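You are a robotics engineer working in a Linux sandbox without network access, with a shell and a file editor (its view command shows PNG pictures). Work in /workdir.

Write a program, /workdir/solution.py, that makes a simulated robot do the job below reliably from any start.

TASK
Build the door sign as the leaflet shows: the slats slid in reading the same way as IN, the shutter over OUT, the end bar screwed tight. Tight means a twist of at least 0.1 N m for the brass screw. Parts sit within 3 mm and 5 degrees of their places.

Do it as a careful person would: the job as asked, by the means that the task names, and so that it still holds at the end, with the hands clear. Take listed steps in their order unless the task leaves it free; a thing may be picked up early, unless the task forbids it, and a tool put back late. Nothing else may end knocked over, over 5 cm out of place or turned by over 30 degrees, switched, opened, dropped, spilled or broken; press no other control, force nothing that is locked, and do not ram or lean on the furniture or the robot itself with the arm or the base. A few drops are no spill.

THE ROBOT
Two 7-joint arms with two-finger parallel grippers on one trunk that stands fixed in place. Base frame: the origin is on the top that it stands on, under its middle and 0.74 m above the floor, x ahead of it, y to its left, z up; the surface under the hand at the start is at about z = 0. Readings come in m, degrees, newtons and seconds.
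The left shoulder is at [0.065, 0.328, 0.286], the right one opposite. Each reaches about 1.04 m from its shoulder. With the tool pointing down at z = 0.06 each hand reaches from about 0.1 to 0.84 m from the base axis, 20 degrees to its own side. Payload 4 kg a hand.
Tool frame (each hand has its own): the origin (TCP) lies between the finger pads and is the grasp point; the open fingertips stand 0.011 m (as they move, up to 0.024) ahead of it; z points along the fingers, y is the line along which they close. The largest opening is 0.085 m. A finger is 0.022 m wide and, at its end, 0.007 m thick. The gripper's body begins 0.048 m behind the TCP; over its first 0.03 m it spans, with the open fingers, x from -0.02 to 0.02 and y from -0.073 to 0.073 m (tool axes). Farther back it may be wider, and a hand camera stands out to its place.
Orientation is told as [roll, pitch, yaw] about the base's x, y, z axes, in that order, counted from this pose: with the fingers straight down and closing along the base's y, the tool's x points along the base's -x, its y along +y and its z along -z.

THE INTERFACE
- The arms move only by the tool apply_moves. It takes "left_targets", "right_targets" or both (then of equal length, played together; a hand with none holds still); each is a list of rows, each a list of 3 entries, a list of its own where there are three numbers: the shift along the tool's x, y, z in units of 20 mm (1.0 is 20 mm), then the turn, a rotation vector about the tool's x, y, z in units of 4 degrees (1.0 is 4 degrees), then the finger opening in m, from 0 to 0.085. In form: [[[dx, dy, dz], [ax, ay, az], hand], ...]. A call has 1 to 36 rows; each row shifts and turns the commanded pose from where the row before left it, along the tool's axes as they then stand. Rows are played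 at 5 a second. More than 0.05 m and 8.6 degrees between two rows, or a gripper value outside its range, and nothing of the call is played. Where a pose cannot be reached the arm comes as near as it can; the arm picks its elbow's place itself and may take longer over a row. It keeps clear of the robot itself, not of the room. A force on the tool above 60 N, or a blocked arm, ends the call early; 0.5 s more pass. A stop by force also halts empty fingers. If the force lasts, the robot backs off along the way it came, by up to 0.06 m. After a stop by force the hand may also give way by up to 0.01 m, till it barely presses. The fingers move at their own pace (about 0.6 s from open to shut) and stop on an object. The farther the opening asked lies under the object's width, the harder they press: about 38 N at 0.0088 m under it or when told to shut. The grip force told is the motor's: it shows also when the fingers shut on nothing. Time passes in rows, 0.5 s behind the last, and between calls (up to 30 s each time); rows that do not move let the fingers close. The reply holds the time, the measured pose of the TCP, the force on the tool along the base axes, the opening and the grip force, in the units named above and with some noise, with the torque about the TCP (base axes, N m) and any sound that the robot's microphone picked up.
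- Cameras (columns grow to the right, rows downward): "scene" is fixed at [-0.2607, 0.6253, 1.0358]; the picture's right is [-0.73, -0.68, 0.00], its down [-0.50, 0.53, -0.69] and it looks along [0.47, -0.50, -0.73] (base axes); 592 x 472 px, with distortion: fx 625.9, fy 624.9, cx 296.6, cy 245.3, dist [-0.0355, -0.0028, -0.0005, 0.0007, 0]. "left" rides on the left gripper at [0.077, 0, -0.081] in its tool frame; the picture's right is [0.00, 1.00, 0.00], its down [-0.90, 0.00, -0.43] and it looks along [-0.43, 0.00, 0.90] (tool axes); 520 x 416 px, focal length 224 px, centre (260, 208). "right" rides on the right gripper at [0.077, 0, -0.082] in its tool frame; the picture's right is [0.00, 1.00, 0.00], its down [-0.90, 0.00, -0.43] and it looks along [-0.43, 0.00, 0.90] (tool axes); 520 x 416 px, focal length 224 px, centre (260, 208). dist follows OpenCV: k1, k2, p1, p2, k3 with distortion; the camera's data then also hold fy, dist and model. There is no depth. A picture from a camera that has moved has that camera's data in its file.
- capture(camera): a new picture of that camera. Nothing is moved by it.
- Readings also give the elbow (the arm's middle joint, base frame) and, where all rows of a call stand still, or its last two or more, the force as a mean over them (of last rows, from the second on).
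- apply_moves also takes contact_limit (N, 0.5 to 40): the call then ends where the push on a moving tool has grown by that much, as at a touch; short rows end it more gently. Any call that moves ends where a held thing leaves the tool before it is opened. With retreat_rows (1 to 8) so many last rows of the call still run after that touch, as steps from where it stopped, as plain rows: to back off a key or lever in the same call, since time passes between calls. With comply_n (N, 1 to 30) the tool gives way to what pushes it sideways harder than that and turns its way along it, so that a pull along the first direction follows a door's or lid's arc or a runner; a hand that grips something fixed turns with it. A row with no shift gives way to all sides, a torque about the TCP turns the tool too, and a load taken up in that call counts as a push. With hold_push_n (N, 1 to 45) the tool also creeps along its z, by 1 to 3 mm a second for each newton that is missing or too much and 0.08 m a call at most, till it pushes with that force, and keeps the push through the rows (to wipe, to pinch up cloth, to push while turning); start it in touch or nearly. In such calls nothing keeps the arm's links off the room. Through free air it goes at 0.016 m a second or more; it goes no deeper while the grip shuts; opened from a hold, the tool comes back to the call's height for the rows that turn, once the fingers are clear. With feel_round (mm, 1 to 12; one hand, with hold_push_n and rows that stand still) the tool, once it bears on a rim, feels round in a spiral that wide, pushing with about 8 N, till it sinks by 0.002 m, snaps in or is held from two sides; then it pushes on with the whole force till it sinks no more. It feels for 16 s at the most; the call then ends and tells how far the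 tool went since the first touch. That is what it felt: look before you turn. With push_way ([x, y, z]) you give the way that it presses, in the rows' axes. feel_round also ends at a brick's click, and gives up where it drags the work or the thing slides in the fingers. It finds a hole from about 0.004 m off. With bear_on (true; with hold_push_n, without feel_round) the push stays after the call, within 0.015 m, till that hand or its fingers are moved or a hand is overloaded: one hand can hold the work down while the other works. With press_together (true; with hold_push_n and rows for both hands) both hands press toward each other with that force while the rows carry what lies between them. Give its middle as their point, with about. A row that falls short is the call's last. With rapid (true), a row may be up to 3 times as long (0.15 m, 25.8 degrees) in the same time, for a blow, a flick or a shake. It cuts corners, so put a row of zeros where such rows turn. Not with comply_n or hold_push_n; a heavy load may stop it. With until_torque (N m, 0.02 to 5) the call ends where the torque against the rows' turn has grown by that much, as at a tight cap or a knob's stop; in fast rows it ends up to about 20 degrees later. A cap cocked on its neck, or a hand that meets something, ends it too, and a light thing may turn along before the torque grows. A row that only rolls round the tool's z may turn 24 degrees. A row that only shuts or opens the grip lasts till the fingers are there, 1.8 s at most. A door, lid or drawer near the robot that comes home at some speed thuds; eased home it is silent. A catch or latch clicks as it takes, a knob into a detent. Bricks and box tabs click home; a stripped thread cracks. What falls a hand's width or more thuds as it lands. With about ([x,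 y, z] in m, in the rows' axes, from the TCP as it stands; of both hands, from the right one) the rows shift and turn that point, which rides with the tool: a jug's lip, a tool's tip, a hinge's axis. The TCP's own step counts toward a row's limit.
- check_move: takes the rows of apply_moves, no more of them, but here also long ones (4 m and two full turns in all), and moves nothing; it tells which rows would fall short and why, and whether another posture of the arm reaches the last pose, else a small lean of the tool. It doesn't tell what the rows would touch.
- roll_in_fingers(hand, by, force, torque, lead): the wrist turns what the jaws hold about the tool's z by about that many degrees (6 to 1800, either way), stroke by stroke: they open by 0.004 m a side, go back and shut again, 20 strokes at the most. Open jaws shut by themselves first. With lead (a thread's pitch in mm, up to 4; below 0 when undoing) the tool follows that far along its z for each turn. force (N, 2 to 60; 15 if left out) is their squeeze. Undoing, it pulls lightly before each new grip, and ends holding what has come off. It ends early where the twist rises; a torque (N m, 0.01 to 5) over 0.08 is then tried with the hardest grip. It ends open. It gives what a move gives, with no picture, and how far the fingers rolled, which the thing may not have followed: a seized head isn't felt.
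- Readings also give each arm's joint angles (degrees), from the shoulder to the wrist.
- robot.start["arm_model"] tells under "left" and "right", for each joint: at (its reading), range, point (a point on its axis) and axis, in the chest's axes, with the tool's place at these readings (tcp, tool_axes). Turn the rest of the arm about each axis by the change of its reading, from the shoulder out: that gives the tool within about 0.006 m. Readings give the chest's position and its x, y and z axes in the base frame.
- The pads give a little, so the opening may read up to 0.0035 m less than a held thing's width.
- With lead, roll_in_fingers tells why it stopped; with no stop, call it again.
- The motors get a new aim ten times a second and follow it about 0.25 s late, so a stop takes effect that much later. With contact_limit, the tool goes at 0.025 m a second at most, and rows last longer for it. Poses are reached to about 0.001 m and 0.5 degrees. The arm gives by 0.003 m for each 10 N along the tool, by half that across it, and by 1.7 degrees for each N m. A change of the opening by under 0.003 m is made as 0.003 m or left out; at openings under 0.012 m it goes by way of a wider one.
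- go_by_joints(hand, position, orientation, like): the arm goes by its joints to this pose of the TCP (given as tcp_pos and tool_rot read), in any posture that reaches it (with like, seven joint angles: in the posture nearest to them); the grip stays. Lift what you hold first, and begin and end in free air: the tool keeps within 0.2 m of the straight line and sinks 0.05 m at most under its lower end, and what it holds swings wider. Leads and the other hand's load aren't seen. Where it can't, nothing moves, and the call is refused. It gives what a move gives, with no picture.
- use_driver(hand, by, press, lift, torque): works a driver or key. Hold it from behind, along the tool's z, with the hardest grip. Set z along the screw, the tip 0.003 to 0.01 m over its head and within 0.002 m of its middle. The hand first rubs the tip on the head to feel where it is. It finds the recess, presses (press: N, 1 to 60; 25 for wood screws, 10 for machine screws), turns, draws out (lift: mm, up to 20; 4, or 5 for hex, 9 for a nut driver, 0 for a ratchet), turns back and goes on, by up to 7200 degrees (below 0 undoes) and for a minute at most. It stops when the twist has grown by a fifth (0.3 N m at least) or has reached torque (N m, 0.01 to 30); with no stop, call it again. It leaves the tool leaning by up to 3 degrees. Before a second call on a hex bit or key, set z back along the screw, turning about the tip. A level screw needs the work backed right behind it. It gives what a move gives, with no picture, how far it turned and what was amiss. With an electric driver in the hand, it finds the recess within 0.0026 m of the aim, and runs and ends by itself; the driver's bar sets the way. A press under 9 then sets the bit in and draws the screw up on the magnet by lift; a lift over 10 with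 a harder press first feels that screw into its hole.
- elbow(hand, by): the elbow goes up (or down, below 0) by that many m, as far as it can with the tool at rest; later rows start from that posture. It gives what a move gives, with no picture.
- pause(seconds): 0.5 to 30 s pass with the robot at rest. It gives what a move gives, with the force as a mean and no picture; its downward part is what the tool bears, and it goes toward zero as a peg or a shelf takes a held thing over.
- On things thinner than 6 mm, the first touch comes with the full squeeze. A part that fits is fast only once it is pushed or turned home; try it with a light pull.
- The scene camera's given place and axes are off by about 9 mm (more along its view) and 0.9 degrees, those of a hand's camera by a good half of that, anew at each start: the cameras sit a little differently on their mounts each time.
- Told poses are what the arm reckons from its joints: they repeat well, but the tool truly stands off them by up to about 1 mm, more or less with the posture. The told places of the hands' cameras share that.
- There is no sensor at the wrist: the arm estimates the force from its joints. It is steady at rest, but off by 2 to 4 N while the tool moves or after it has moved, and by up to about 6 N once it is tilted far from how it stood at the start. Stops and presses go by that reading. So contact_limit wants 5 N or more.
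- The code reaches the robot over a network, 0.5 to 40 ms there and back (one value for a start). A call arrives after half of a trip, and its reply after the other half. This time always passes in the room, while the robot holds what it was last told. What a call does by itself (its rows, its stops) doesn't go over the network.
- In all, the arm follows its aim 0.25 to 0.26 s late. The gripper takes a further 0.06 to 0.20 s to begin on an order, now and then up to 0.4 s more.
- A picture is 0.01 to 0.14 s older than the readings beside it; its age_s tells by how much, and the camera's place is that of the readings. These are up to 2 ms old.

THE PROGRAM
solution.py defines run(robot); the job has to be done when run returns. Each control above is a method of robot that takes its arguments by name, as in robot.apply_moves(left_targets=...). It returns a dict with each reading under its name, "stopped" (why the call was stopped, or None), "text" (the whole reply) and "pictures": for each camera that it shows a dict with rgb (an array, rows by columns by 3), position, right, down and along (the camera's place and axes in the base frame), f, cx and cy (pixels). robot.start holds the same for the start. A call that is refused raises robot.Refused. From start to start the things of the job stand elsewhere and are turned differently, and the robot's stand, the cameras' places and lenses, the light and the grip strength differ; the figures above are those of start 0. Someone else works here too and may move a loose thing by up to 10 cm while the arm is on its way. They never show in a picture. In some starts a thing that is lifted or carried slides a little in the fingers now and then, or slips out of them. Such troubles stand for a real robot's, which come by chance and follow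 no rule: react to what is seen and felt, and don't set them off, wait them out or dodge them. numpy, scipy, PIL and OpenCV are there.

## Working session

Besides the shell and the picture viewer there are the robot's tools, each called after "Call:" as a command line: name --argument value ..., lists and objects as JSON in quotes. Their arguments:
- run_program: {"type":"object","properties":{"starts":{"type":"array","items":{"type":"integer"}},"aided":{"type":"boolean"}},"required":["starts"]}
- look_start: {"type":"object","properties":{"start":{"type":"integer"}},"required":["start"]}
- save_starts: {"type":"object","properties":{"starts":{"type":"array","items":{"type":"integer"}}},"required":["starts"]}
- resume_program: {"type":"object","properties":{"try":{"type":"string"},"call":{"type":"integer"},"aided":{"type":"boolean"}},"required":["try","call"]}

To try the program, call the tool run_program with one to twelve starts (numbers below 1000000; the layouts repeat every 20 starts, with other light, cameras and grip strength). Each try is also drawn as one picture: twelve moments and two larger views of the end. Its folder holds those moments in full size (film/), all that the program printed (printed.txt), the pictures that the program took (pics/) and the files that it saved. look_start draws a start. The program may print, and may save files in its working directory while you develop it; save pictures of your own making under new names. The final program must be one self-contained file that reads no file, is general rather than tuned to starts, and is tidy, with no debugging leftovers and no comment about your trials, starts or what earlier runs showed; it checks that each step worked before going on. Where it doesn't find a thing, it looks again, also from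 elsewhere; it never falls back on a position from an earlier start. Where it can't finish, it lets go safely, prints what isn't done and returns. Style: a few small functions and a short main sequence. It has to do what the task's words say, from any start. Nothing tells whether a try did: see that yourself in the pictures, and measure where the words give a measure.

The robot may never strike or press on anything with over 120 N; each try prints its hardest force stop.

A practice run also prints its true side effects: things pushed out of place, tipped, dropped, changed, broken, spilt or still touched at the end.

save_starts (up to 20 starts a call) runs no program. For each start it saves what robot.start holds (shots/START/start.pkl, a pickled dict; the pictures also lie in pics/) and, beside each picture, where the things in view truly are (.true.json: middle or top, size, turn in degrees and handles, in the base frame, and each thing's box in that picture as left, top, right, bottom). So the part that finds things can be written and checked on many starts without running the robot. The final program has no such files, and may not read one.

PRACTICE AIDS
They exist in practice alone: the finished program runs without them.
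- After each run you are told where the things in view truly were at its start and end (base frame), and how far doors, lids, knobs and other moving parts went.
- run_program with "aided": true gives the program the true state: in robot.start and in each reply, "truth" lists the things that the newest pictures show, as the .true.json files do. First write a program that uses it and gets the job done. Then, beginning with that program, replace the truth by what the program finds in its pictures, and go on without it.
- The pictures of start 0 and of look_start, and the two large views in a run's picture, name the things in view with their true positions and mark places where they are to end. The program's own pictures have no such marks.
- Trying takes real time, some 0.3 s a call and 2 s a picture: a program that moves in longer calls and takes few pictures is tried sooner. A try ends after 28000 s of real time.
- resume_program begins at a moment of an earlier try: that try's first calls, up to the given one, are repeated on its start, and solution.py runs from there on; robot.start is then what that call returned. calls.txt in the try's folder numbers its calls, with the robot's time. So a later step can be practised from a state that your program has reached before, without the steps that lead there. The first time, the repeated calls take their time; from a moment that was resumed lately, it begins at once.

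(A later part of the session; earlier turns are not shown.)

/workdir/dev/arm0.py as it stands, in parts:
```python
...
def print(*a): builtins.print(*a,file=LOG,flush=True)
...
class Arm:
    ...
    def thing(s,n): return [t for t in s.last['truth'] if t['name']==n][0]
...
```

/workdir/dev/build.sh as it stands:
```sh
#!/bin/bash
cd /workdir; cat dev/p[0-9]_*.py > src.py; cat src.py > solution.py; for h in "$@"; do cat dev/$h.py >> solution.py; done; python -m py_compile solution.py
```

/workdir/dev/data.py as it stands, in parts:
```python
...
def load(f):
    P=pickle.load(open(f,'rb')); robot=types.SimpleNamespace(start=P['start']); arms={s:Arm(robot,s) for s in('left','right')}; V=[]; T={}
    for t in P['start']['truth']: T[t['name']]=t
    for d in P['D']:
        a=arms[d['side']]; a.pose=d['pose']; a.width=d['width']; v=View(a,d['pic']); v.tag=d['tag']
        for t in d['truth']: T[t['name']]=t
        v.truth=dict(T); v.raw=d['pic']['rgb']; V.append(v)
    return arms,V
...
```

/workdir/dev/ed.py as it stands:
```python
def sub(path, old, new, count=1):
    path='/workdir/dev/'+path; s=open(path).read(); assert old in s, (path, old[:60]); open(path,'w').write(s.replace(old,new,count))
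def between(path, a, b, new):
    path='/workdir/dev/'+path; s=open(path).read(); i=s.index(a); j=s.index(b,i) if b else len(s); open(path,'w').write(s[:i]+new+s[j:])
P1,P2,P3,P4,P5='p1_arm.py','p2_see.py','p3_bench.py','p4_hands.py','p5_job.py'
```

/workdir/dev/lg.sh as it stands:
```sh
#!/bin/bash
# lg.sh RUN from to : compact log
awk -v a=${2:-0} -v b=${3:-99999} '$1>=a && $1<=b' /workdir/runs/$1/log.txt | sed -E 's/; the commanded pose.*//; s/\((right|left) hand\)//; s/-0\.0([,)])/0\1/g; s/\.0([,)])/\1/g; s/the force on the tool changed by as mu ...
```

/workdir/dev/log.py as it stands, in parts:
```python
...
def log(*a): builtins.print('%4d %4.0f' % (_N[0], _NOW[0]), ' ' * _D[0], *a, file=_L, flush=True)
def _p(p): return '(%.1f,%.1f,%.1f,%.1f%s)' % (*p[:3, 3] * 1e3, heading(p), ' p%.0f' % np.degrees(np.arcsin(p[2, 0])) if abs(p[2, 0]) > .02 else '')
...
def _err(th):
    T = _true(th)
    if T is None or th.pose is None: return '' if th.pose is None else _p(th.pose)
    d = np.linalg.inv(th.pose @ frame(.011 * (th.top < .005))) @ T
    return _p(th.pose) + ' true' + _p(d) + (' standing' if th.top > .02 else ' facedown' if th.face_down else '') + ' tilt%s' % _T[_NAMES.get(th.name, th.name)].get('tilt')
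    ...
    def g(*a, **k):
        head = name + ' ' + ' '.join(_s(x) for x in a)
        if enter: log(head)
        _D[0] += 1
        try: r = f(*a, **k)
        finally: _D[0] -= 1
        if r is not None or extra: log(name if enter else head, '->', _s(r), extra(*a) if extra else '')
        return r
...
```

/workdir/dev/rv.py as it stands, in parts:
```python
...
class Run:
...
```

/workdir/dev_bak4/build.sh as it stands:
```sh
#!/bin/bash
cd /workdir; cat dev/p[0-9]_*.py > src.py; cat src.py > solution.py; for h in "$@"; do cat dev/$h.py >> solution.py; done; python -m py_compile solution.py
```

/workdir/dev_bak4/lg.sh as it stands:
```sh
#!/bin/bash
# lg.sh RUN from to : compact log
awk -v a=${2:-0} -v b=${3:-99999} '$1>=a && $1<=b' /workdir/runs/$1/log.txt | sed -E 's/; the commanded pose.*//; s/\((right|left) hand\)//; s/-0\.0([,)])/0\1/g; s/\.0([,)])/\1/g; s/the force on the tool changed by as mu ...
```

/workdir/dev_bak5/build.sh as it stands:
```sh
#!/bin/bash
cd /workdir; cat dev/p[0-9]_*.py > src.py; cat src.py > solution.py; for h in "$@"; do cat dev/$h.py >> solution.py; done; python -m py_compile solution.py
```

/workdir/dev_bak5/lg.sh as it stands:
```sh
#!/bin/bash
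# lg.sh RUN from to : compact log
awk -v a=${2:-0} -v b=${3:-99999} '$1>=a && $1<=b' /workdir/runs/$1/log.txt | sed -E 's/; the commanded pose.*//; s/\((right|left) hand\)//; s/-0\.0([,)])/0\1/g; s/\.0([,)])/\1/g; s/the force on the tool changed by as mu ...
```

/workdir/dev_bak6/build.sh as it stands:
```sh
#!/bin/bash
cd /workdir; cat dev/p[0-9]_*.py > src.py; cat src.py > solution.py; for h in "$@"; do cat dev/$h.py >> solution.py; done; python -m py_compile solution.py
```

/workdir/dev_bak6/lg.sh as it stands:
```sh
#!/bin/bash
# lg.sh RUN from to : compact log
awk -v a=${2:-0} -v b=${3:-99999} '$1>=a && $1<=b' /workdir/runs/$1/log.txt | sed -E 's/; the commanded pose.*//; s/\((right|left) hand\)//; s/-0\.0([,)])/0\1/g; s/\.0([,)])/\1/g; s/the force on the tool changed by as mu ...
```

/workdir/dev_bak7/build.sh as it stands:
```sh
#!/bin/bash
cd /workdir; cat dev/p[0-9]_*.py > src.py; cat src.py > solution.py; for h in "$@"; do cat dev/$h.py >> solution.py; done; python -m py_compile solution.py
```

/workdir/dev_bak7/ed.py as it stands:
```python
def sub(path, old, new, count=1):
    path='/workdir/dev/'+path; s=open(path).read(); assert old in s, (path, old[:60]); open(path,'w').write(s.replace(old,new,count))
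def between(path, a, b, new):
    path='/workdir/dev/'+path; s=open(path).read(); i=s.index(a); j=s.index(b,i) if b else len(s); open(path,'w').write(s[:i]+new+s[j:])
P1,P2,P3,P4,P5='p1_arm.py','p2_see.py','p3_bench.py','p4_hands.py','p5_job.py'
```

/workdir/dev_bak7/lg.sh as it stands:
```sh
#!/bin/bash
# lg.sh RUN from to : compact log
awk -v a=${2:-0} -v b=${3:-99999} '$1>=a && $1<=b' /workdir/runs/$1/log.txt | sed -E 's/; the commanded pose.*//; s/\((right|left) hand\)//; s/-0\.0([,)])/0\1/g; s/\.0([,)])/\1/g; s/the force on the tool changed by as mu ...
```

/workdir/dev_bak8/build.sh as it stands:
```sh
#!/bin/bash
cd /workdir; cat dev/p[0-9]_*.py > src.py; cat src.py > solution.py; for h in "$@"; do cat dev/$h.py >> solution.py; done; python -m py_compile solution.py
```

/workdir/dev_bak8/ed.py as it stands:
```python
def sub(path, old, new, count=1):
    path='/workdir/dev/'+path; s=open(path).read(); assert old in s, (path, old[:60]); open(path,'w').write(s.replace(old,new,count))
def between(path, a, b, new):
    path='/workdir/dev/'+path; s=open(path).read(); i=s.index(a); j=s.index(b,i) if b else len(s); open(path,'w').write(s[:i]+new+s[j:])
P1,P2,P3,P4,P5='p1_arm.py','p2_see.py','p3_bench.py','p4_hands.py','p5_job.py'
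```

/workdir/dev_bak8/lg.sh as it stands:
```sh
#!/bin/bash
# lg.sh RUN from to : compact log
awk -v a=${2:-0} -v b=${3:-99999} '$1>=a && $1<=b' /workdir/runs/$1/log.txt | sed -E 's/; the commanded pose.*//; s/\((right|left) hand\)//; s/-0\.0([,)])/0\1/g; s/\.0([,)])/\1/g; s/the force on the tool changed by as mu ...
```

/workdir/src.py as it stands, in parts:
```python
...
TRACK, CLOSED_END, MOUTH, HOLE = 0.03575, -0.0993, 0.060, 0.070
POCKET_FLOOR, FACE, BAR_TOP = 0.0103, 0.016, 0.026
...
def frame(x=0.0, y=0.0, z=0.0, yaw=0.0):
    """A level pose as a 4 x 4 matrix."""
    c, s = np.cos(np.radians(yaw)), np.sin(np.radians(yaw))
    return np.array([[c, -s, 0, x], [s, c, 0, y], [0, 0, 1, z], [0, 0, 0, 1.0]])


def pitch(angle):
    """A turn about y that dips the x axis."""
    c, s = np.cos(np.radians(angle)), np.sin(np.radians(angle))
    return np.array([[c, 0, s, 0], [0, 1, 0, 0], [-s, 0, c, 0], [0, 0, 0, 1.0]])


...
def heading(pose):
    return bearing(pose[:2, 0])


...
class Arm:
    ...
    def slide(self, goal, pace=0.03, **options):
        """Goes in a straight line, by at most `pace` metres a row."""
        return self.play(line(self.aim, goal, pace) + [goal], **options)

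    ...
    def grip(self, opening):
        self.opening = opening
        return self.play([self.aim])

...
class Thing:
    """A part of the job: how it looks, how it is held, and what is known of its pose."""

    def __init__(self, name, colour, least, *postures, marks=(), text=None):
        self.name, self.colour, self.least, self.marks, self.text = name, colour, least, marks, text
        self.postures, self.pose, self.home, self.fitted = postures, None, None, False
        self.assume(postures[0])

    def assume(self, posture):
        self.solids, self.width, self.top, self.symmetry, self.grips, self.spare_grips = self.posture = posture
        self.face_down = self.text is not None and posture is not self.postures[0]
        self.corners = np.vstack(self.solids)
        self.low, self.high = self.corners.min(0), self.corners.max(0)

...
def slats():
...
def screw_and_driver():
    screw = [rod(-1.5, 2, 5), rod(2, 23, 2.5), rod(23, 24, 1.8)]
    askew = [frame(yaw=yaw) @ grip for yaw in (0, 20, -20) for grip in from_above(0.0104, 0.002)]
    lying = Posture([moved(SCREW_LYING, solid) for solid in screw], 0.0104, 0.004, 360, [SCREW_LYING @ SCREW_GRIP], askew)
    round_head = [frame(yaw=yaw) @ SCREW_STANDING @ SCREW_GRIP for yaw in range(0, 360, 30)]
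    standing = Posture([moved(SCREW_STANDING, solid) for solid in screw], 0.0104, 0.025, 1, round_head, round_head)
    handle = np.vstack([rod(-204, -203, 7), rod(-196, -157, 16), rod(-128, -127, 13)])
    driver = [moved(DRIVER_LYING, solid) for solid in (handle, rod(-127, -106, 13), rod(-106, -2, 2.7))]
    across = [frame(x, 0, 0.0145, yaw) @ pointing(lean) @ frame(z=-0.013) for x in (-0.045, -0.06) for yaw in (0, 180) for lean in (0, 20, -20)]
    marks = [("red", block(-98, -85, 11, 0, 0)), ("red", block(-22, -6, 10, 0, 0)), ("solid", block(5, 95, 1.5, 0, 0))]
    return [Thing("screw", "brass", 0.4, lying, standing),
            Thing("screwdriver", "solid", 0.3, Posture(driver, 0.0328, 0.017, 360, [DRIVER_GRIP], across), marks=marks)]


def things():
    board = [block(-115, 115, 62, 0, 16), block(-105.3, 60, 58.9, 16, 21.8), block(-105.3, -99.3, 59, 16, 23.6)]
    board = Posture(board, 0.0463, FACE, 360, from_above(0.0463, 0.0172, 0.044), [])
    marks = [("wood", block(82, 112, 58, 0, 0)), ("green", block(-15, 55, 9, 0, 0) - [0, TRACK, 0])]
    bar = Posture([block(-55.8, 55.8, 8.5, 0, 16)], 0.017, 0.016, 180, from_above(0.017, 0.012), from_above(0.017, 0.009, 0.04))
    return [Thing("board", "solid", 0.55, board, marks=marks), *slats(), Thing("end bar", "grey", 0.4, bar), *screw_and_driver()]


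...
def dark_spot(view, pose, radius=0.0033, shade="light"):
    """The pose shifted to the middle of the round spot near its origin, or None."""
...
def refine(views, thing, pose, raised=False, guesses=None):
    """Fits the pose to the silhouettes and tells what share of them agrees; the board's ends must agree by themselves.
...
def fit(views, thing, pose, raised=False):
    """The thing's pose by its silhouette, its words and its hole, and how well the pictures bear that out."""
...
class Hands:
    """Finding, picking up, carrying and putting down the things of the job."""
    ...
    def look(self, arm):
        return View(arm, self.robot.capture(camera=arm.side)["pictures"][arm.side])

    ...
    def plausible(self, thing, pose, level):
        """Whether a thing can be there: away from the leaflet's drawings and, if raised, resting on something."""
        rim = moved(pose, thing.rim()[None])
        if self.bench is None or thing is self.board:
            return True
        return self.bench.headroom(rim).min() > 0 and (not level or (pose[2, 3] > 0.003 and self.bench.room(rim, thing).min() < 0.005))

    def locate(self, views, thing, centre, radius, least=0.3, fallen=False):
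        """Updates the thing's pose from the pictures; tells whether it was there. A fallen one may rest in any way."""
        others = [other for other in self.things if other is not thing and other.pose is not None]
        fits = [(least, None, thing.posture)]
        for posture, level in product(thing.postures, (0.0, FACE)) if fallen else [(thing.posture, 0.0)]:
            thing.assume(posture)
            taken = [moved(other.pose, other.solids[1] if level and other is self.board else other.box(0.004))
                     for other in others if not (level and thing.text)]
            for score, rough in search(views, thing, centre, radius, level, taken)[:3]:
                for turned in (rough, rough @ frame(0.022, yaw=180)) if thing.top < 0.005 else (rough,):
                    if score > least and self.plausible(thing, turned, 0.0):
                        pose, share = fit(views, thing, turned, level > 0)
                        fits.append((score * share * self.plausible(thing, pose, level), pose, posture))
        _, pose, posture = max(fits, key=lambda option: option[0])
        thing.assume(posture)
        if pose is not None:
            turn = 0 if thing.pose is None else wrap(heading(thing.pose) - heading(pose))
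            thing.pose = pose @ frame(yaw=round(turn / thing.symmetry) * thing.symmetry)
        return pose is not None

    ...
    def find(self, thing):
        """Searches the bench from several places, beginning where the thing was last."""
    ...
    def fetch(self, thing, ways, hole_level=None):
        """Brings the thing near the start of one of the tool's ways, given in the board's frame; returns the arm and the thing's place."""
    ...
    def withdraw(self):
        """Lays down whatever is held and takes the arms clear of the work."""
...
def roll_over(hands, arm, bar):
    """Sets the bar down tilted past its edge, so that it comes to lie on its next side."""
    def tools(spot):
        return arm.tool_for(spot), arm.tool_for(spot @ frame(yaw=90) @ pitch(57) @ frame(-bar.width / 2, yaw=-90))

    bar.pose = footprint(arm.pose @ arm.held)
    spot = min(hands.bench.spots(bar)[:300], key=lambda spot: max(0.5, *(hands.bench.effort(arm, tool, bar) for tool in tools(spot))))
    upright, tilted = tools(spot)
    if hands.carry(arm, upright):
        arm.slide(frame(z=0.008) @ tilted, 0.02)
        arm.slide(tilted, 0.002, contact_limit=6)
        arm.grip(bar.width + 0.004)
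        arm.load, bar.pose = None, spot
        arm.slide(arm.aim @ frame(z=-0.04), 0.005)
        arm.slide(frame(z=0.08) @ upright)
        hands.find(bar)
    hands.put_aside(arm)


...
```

View /tmp/o.png

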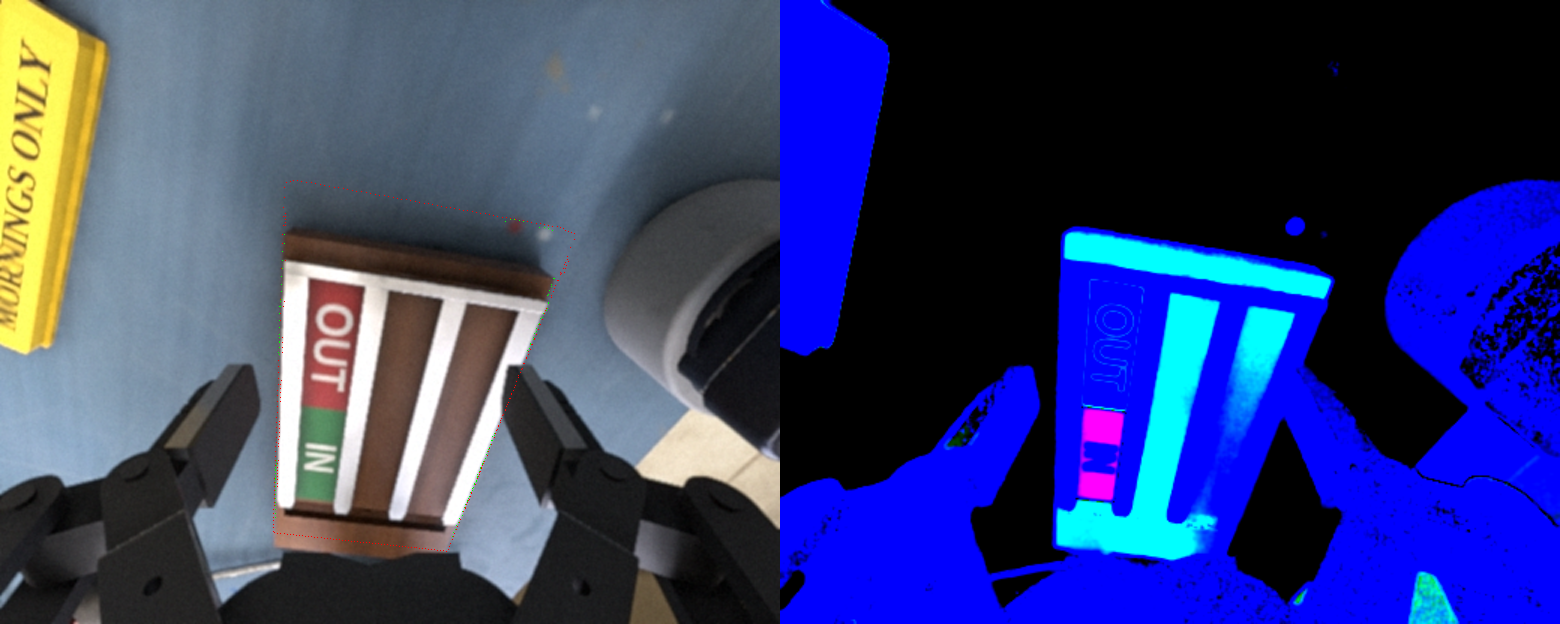

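```bash
cd /workdir/dev; python3 - <<'E'
from ed import *
sub(P4,'''                for turned in (rough, rough @ frame(0.022, yaw=180)) if thing.top < 0.005 else (rough,):
                    if score > least and self.plausible(thing, turned, 0.0):
                        pose, share = fit(views, thing, turned, level > 0)
''','''                for guess in rough @ np.array([frame(), *thing.doubts]):
                    if score > least and self.plausible(thing, guess, 0.0):
                        pose, share = fit(views, thing, guess, level > 0)
''')
sub(P2,'''    """A part of the job: how it looks, how it is held, and what is known of its pose."""

    def __init__(self, name, colour, least, *postures, marks=(), text=None):
        self.name, self.colour, self.least, self.marks, self.text = name, colour, least, marks, text
''','''    """A part of the job: how it looks, how a rough match may be mistaken, how it is held, and what is known of its pose."""

    def __init__(self, name, colour, least, *postures, marks=(), text=None, doubts=()):
        self.name, self.colour, self.least, self.marks, self.text, self.doubts = name, colour, least, marks, text, doubts
''')
sub(P2,'Thing("screw", "brass", 0.4, lying, standing)','Thing("screw", "brass", 0.4, lying, standing, doubts=[frame(0.022, yaw=180)])')
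sub(P2,'''    return [Thing("board", "solid", 0.55, board, marks=marks), *slats(), Thing("end bar", "grey", 0.4, bar), *screw_and_driver()]''',
'''    return [Thing("board", "solid", 0.55, board, marks=marks, doubts=[frame(0.018), frame(-0.018)]),
            *slats(), Thing("end bar", "grey", 0.4, bar), *screw_and_driver()]''')
E
cd ..; dev/build.sh; cat > /tmp/t.py <<'E'
import sys; sys.path.insert(0,'/workdir/dev')
from rv import *
R=Run('056_start14'); h=Hands(types.SimpleNamespace(start=pickle.load(open('/workdir/shots/14/start.pkl','rb')))); b=h.board
for ns in ((45,47,49,52,54),(57,59,61,64,66)):
    vs=[R[n] for n in ns]; g=[]
    for v in vs:
        v.arm=vs[0].arm
        ok=h.locate([v],b,np.array([.13,.14]),.15,.05); g.append(b.pose); print(v.n,ok,b.pose[:2,3]*1e3,round(heading(b.pose),1))
    p,s=refine(vs,b,g[2],guesses=g); print(p[:2,3]*1e3,s,vs[0].arm.mount*1e3)
E
python3 /tmp/t.py
cat > dev/x1.py <<'E'
def trial(hands):
    arm=hands.arms[0] if hands.arms[0].side=='right' else hands.arms[1]
    def snap(tag):
        hands.look(arm); t=_T['end bar']; log(tag, t['centre'], t.get('tilt'), t['foot_top_z'], 'w%.1f'%(arm.width*1e3), _p(arm.pose), arm.pose[2,1], arm.reply['right_ft_force'])
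    arm.opening=0.0
    snap('start')
    arm.grip(0.021); snap('open')
    for k in range(4):
        arm.slide(arm.aim @ frame(z=-0.003), 0.005); snap('back')
E
echo '{"runs":["056_start1"],"call":69,"fitted":[]}' > dev/resume.json; dev/build.sh log resume x1
```

```text
45 True [130.1 143.2] 99.4
47 True [124.4 148.9] 99.4
49 True [128.9 140.9] 99.5
52 True [120.7 141.5] 99.7
54 True [125.7 137.7] 99.7
[124.5 143.2] 0.8495238095238096 [ 2.4  2.9  0.3  2.5 -3.   3.6]
57 True [130.5 143.1] 99.4
59 True [124.2 149. ] 99.3
61 True [128.8 140.8] 99.5
64 True [120.7 141.9] 99.8
66 True [127.5 138.7] 99.9
[124.7 143.4] 0.7980392156862746 [ 2.   2.6  0.7  3.6 -4.   0.2]
```

Call:
resume_program --try "056_start1" --call 69 --aided true

```text
start 1: the program ran to its end; ended at 152 s after 11 calls; force stops 0; side effects: none; picture: runs/057_start1/film.png
truly, at the start (base frame, m): door sign board middle [0.157, -0.571, 0.012], turned 113.0 degrees; name slat middle [0.436, -0.445, 0.006], turned -104.0 degrees; hours slat middle [0.306, -0.578, 0.006], turned -82.0 degrees; shutter middle [0.432, -0.586, 0.011], turned -5.0 degrees; end bar middle [0.325, -0.424, 0.008], turned 134.0 degrees; brass screw middle [0.398, -0.844, 0.004], turned -90.0 degrees; letter i middle [0.441, -0.04, 0.008], turned -110.0 degrees; steel parts dish middle [0.64, 0.08, 0.021], turned 90.0 degrees; letter a middle [0.433, 0.04, 0.008], turned -80.0 degrees; insulating tape middle [0.66, -0.09, 0.01], turned 90.0 degrees; letter e middle [0.433, -0.12, 0.008], turned -84.0 degrees; letter m middle [0.441, 0.12, 0.008], turned -95.0 degrees; letter c middle [0.441, -0.199, 0.008], turned -104.0 degrees; screw holder middle [0.418, -0.735, 0.009], turned -90.0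 degrees; letter s middle [0.433, 0.2, 0.008], turned -75.0 degrees; name board middle [0.298, 0.08, 0.013], turned -90.0 degrees
truly, at the end (base frame, m): door sign board middle [0.151, -0.66, 0.012], turned 38.0 degrees; name slat middle [0.436, -0.445, 0.006], turned -104.0 degrees; hours slat middle [0.306, -0.578, 0.006], turned -82.0 degrees; shutter middle [0.432, -0.586, 0.011], turned -5.0 degrees; end bar middle [0.264, -0.784, 0.008], turned 30.0 degrees; brass screw middle [0.398, -0.844, 0.004], turned -90.0 degrees; screw holder middle [0.418, -0.735, 0.009], turned -90.0 degrees; mug middle [0.65, -0.91, 0.048], turned 130.0 degrees; leaflet middle [0.626, -0.534, 0.133], turned -92.0 degrees; letter l middle [0.433, 0.36, 0.008], turned -82.0 degrees
```

```bash
cd /workdir; r=$(ls runs | tail -1); cat runs/$r/log.txt | cut -c1-200; python3 dev/rv.py $r 1 70 72 74 76 78 80
```

```text
  70    0  start [0.273, -0.778, 0.012] 57 [0.001, 0.024] w16.8 (292.2,-767.7,26.9,-59.9) 0.8377187166204387 [1.5, -2.1, 0.9]
  72  148  open [0.264, -0.784, 0.008] 0 [0.0, 0.016] w20.3 (291.9,-767.9,27.4,-59.9) 0.8377187166204387 [0.4, -2.9, 1.3]
  74  149  back [0.264, -0.784, 0.008] 0 [0.0, 0.016] w20.3 (294.2,-766.6,28.2,-59.9) 0.8377187166204387 [0.3, -2.6, -0.8]
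  76  150  back [0.264, -0.784, 0.008] 0 [0.0, 0.016] w20.3 (296.6,-765.5,29.7,-59.9) 0.8377187166204387 [1.8, -2.9, -1.4]
  78  151  back [0.264, -0.784, 0.008] 0 [0.0, 0.016] w20.3 (298.3,-764.0,31.7,-59.9) 0.8377187166204387 [2.0, -2.3, -0.6]
  80  152  back [0.264, -0.784, 0.008] 0 [0.0, 0.016] w20.3 (301.4,-762.8,32.5,-59.9) 0.8377187166204387 [2.2, -2.7, -0.3]
  80  152  END en(12.7,-167.3,8.0,82.0)
```

View /tmp/o.png

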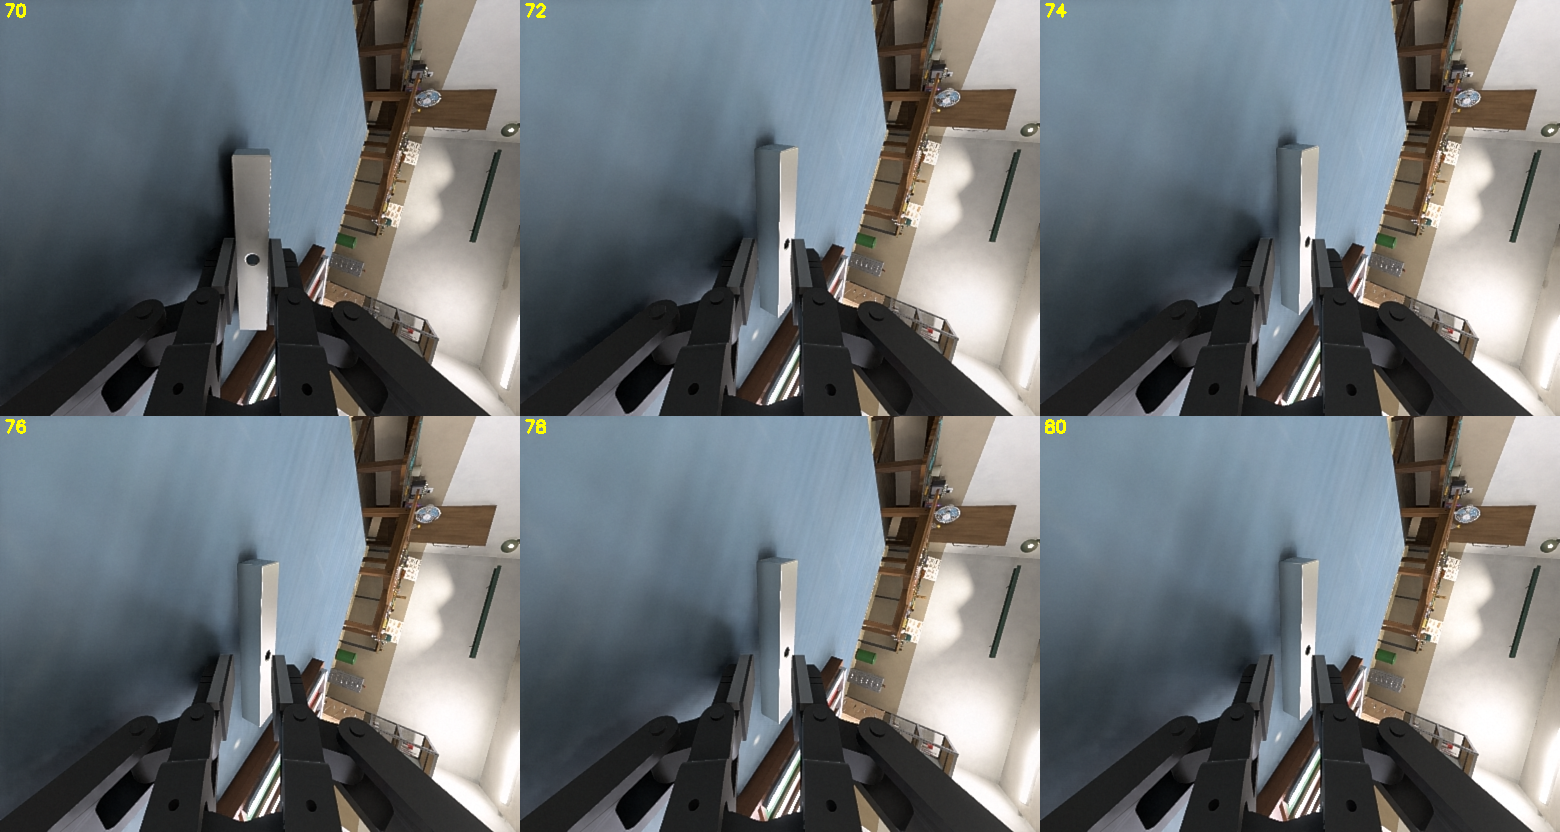

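```bash
cd /workdir/dev; python3 - <<'E'
from ed import *
sub(P5,'pitch(57)','pitch(51)')
sub(P5,'arm.slide(tilted, 0.002, contact_limit=6)\n        arm.grip(bar.width + 0.004)','arm.slide(frame(z=-0.002) @ tilted, 0.001, contact_limit=5)\n        arm.grip(bar.width + 0.004)')
E
cat > x1.py <<'E'
def trial(hands):
    _, name, hours, shutter, bar, screw, driver = hands.things
    hands.find(bar)
    ways = [[frame(HOLE, 0, FACE - 0.0003, 90) @ grip] for grip in bar.grips]
    g = Arm.grip
    def grip(arm, o):
        if abs(o - 0.021) < 1e-6:
            hands.look(arm); t=_T['end bar']; log('SNAP', t['centre'], t.get('tilt'), t['foot_top_z'])
        r = g(arm, o)
        if abs(o - 0.021) < 1e-6:
            hands.look(arm); t=_T['end bar']; log('SNAP', t['centre'], t.get('tilt'), t['foot_top_z'])
        return r
    Arm.grip = grip
    for k in range(4):
        arm, place = hands.fetch(bar, ways, POCKET_FLOOR)
        log('HOLE', dark_spot(arm.reference, arm.reference.tool @ arm.held @ frame(z=bar.top)) is not None, _T['end bar'].get('tilt'))
        roll_over(hands, arm, bar)
        log('ROLLED', _err(bar))
    hands.withdraw()
E
echo '{"runs":["052_start1"],"call":74,"fitted":[]}' > resume.json; cd ..; dev/build.sh log resume x1
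```

```text
(no output)
```

Call:
resume_program --try "052_start1" --call 74 --aided true

```text
start 1: the program ran to its end; ended at 326 s after 126 calls; force stops 0; side effects: none; picture: runs/058_start1/film.png
truly, at the start (base frame, m): door sign board middle [0.157, -0.571, 0.012], turned 113.0 degrees; name slat middle [0.436, -0.445, 0.006], turned -104.0 degrees; hours slat middle [0.306, -0.578, 0.006], turned -82.0 degrees; shutter middle [0.432, -0.586, 0.011], turned -5.0 degrees; end bar middle [0.325, -0.424, 0.008], turned 134.0 degrees; brass screw middle [0.398, -0.844, 0.004], turned -90.0 degrees; letter i middle [0.441, -0.04, 0.008], turned -110.0 degrees; steel parts dish middle [0.64, 0.08, 0.021], turned 90.0 degrees; letter a middle [0.433, 0.04, 0.008], turned -80.0 degrees; insulating tape middle [0.66, -0.09, 0.01], turned 90.0 degrees; letter e middle [0.433, -0.12, 0.008], turned -84.0 degrees; letter m middle [0.441, 0.12, 0.008], turned -95.0 degrees; letter c middle [0.441, -0.199, 0.008], turned -104.0 degrees; screw holder middle [0.418, -0.735, 0.009], turned -90.0 degrees; letter s middle [0.433, 0.2, 0.008], turned -75.0 degrees; name board middle [0.298, 0.08, 0.013], turned -90.0 degrees
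truly, at the end (base frame, m): door sign board middle [0.151, -0.66, 0.012], turned 39.0 degrees; name slat middle [0.436, -0.445, 0.006], turned -104.0 degrees; hours slat middle [0.306, -0.578, 0.006], turned -82.0 degrees; shutter middle [0.432, -0.586, 0.011], turned -5.0 degrees; end bar middle [0.266, -0.784, 0.009], turned 30.0 degrees; brass screw middle [0.398, -0.844, 0.004], turned -90.0 degrees; cross screwdriver middle [0.338, -0.293, 0.015], turned 162.0 degrees; letter l middle [0.433, 0.36, 0.008], turned -82.0 degrees
```

```bash
cd /workdir; for r in $(ls runs | tail -1); do echo == $r; W=150 dev/lg.sh $r 0 999 | grep -E "HOLE|ROLLED|SNAP|Trace|touch|!|roll_over"; done
```

```text
== 058_start1
93 167 HOLE False 91
93 167 roll_over R end bar
98 178 SNAP [0.272, -0.783, 0.011] 40 [-0.001, 0.022]
100 179 SNAP [0.27, -0.784, 0.011] 31 [-0.001, 0.022]
111 193 ROLLED (265.8,-785.8,0,120) true(-0.7,1.3,8,0) tilt0
121 208 HOLE True 0
121 208 roll_over R end bar
126 219 SNAP [0.27, -0.78, 0.011] 51 [-0.001, 0.022]
128 220 SNAP [0.269, -0.781, 0.01] 57 [-0.001, 0.022]
139 234 ROLLED (264.2,-783.3,0,120.2) true(-0.5,0.6,9,-0.2) tilt90
149 250 HOLE False 90
149 250 roll_over R end bar
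153 260 touch r [1, 0.1, 2.1] tip 5.5 w16.0
154 260 SNAP [0.272, -0.784, 0.012] 141 [0, 0.023]
156 261 SNAP [0.27, -0.785, 0.011] 151 [0, 0.022]
168 276 ROLLED (267.8,-785.7,0,120.5) true(-0.8,1.4,8,-179.5) tilt180
178 292 HOLE True 180
178 292 roll_over R end bar
182 303 touch r [0.3, 0.2, 2.1] tip 5.5 w16.3
183 303 SNAP [0.271, -0.781, 0.012] 129 [0, 0.023]
185 304 SNAP [0.269, -0.782, 0.011] 117 [0, 0.022]
197 318 ROLLED (265.3,-783.4,0,120.1) true(-0.9,-0.3,9,-0.1) tilt90
```

```bash
cd /workdir; rm -rf dev_bak9; cp -r dev dev_bak9
dev/build.sh log; python3 -c "import solution"
```

```text
(no output)
```

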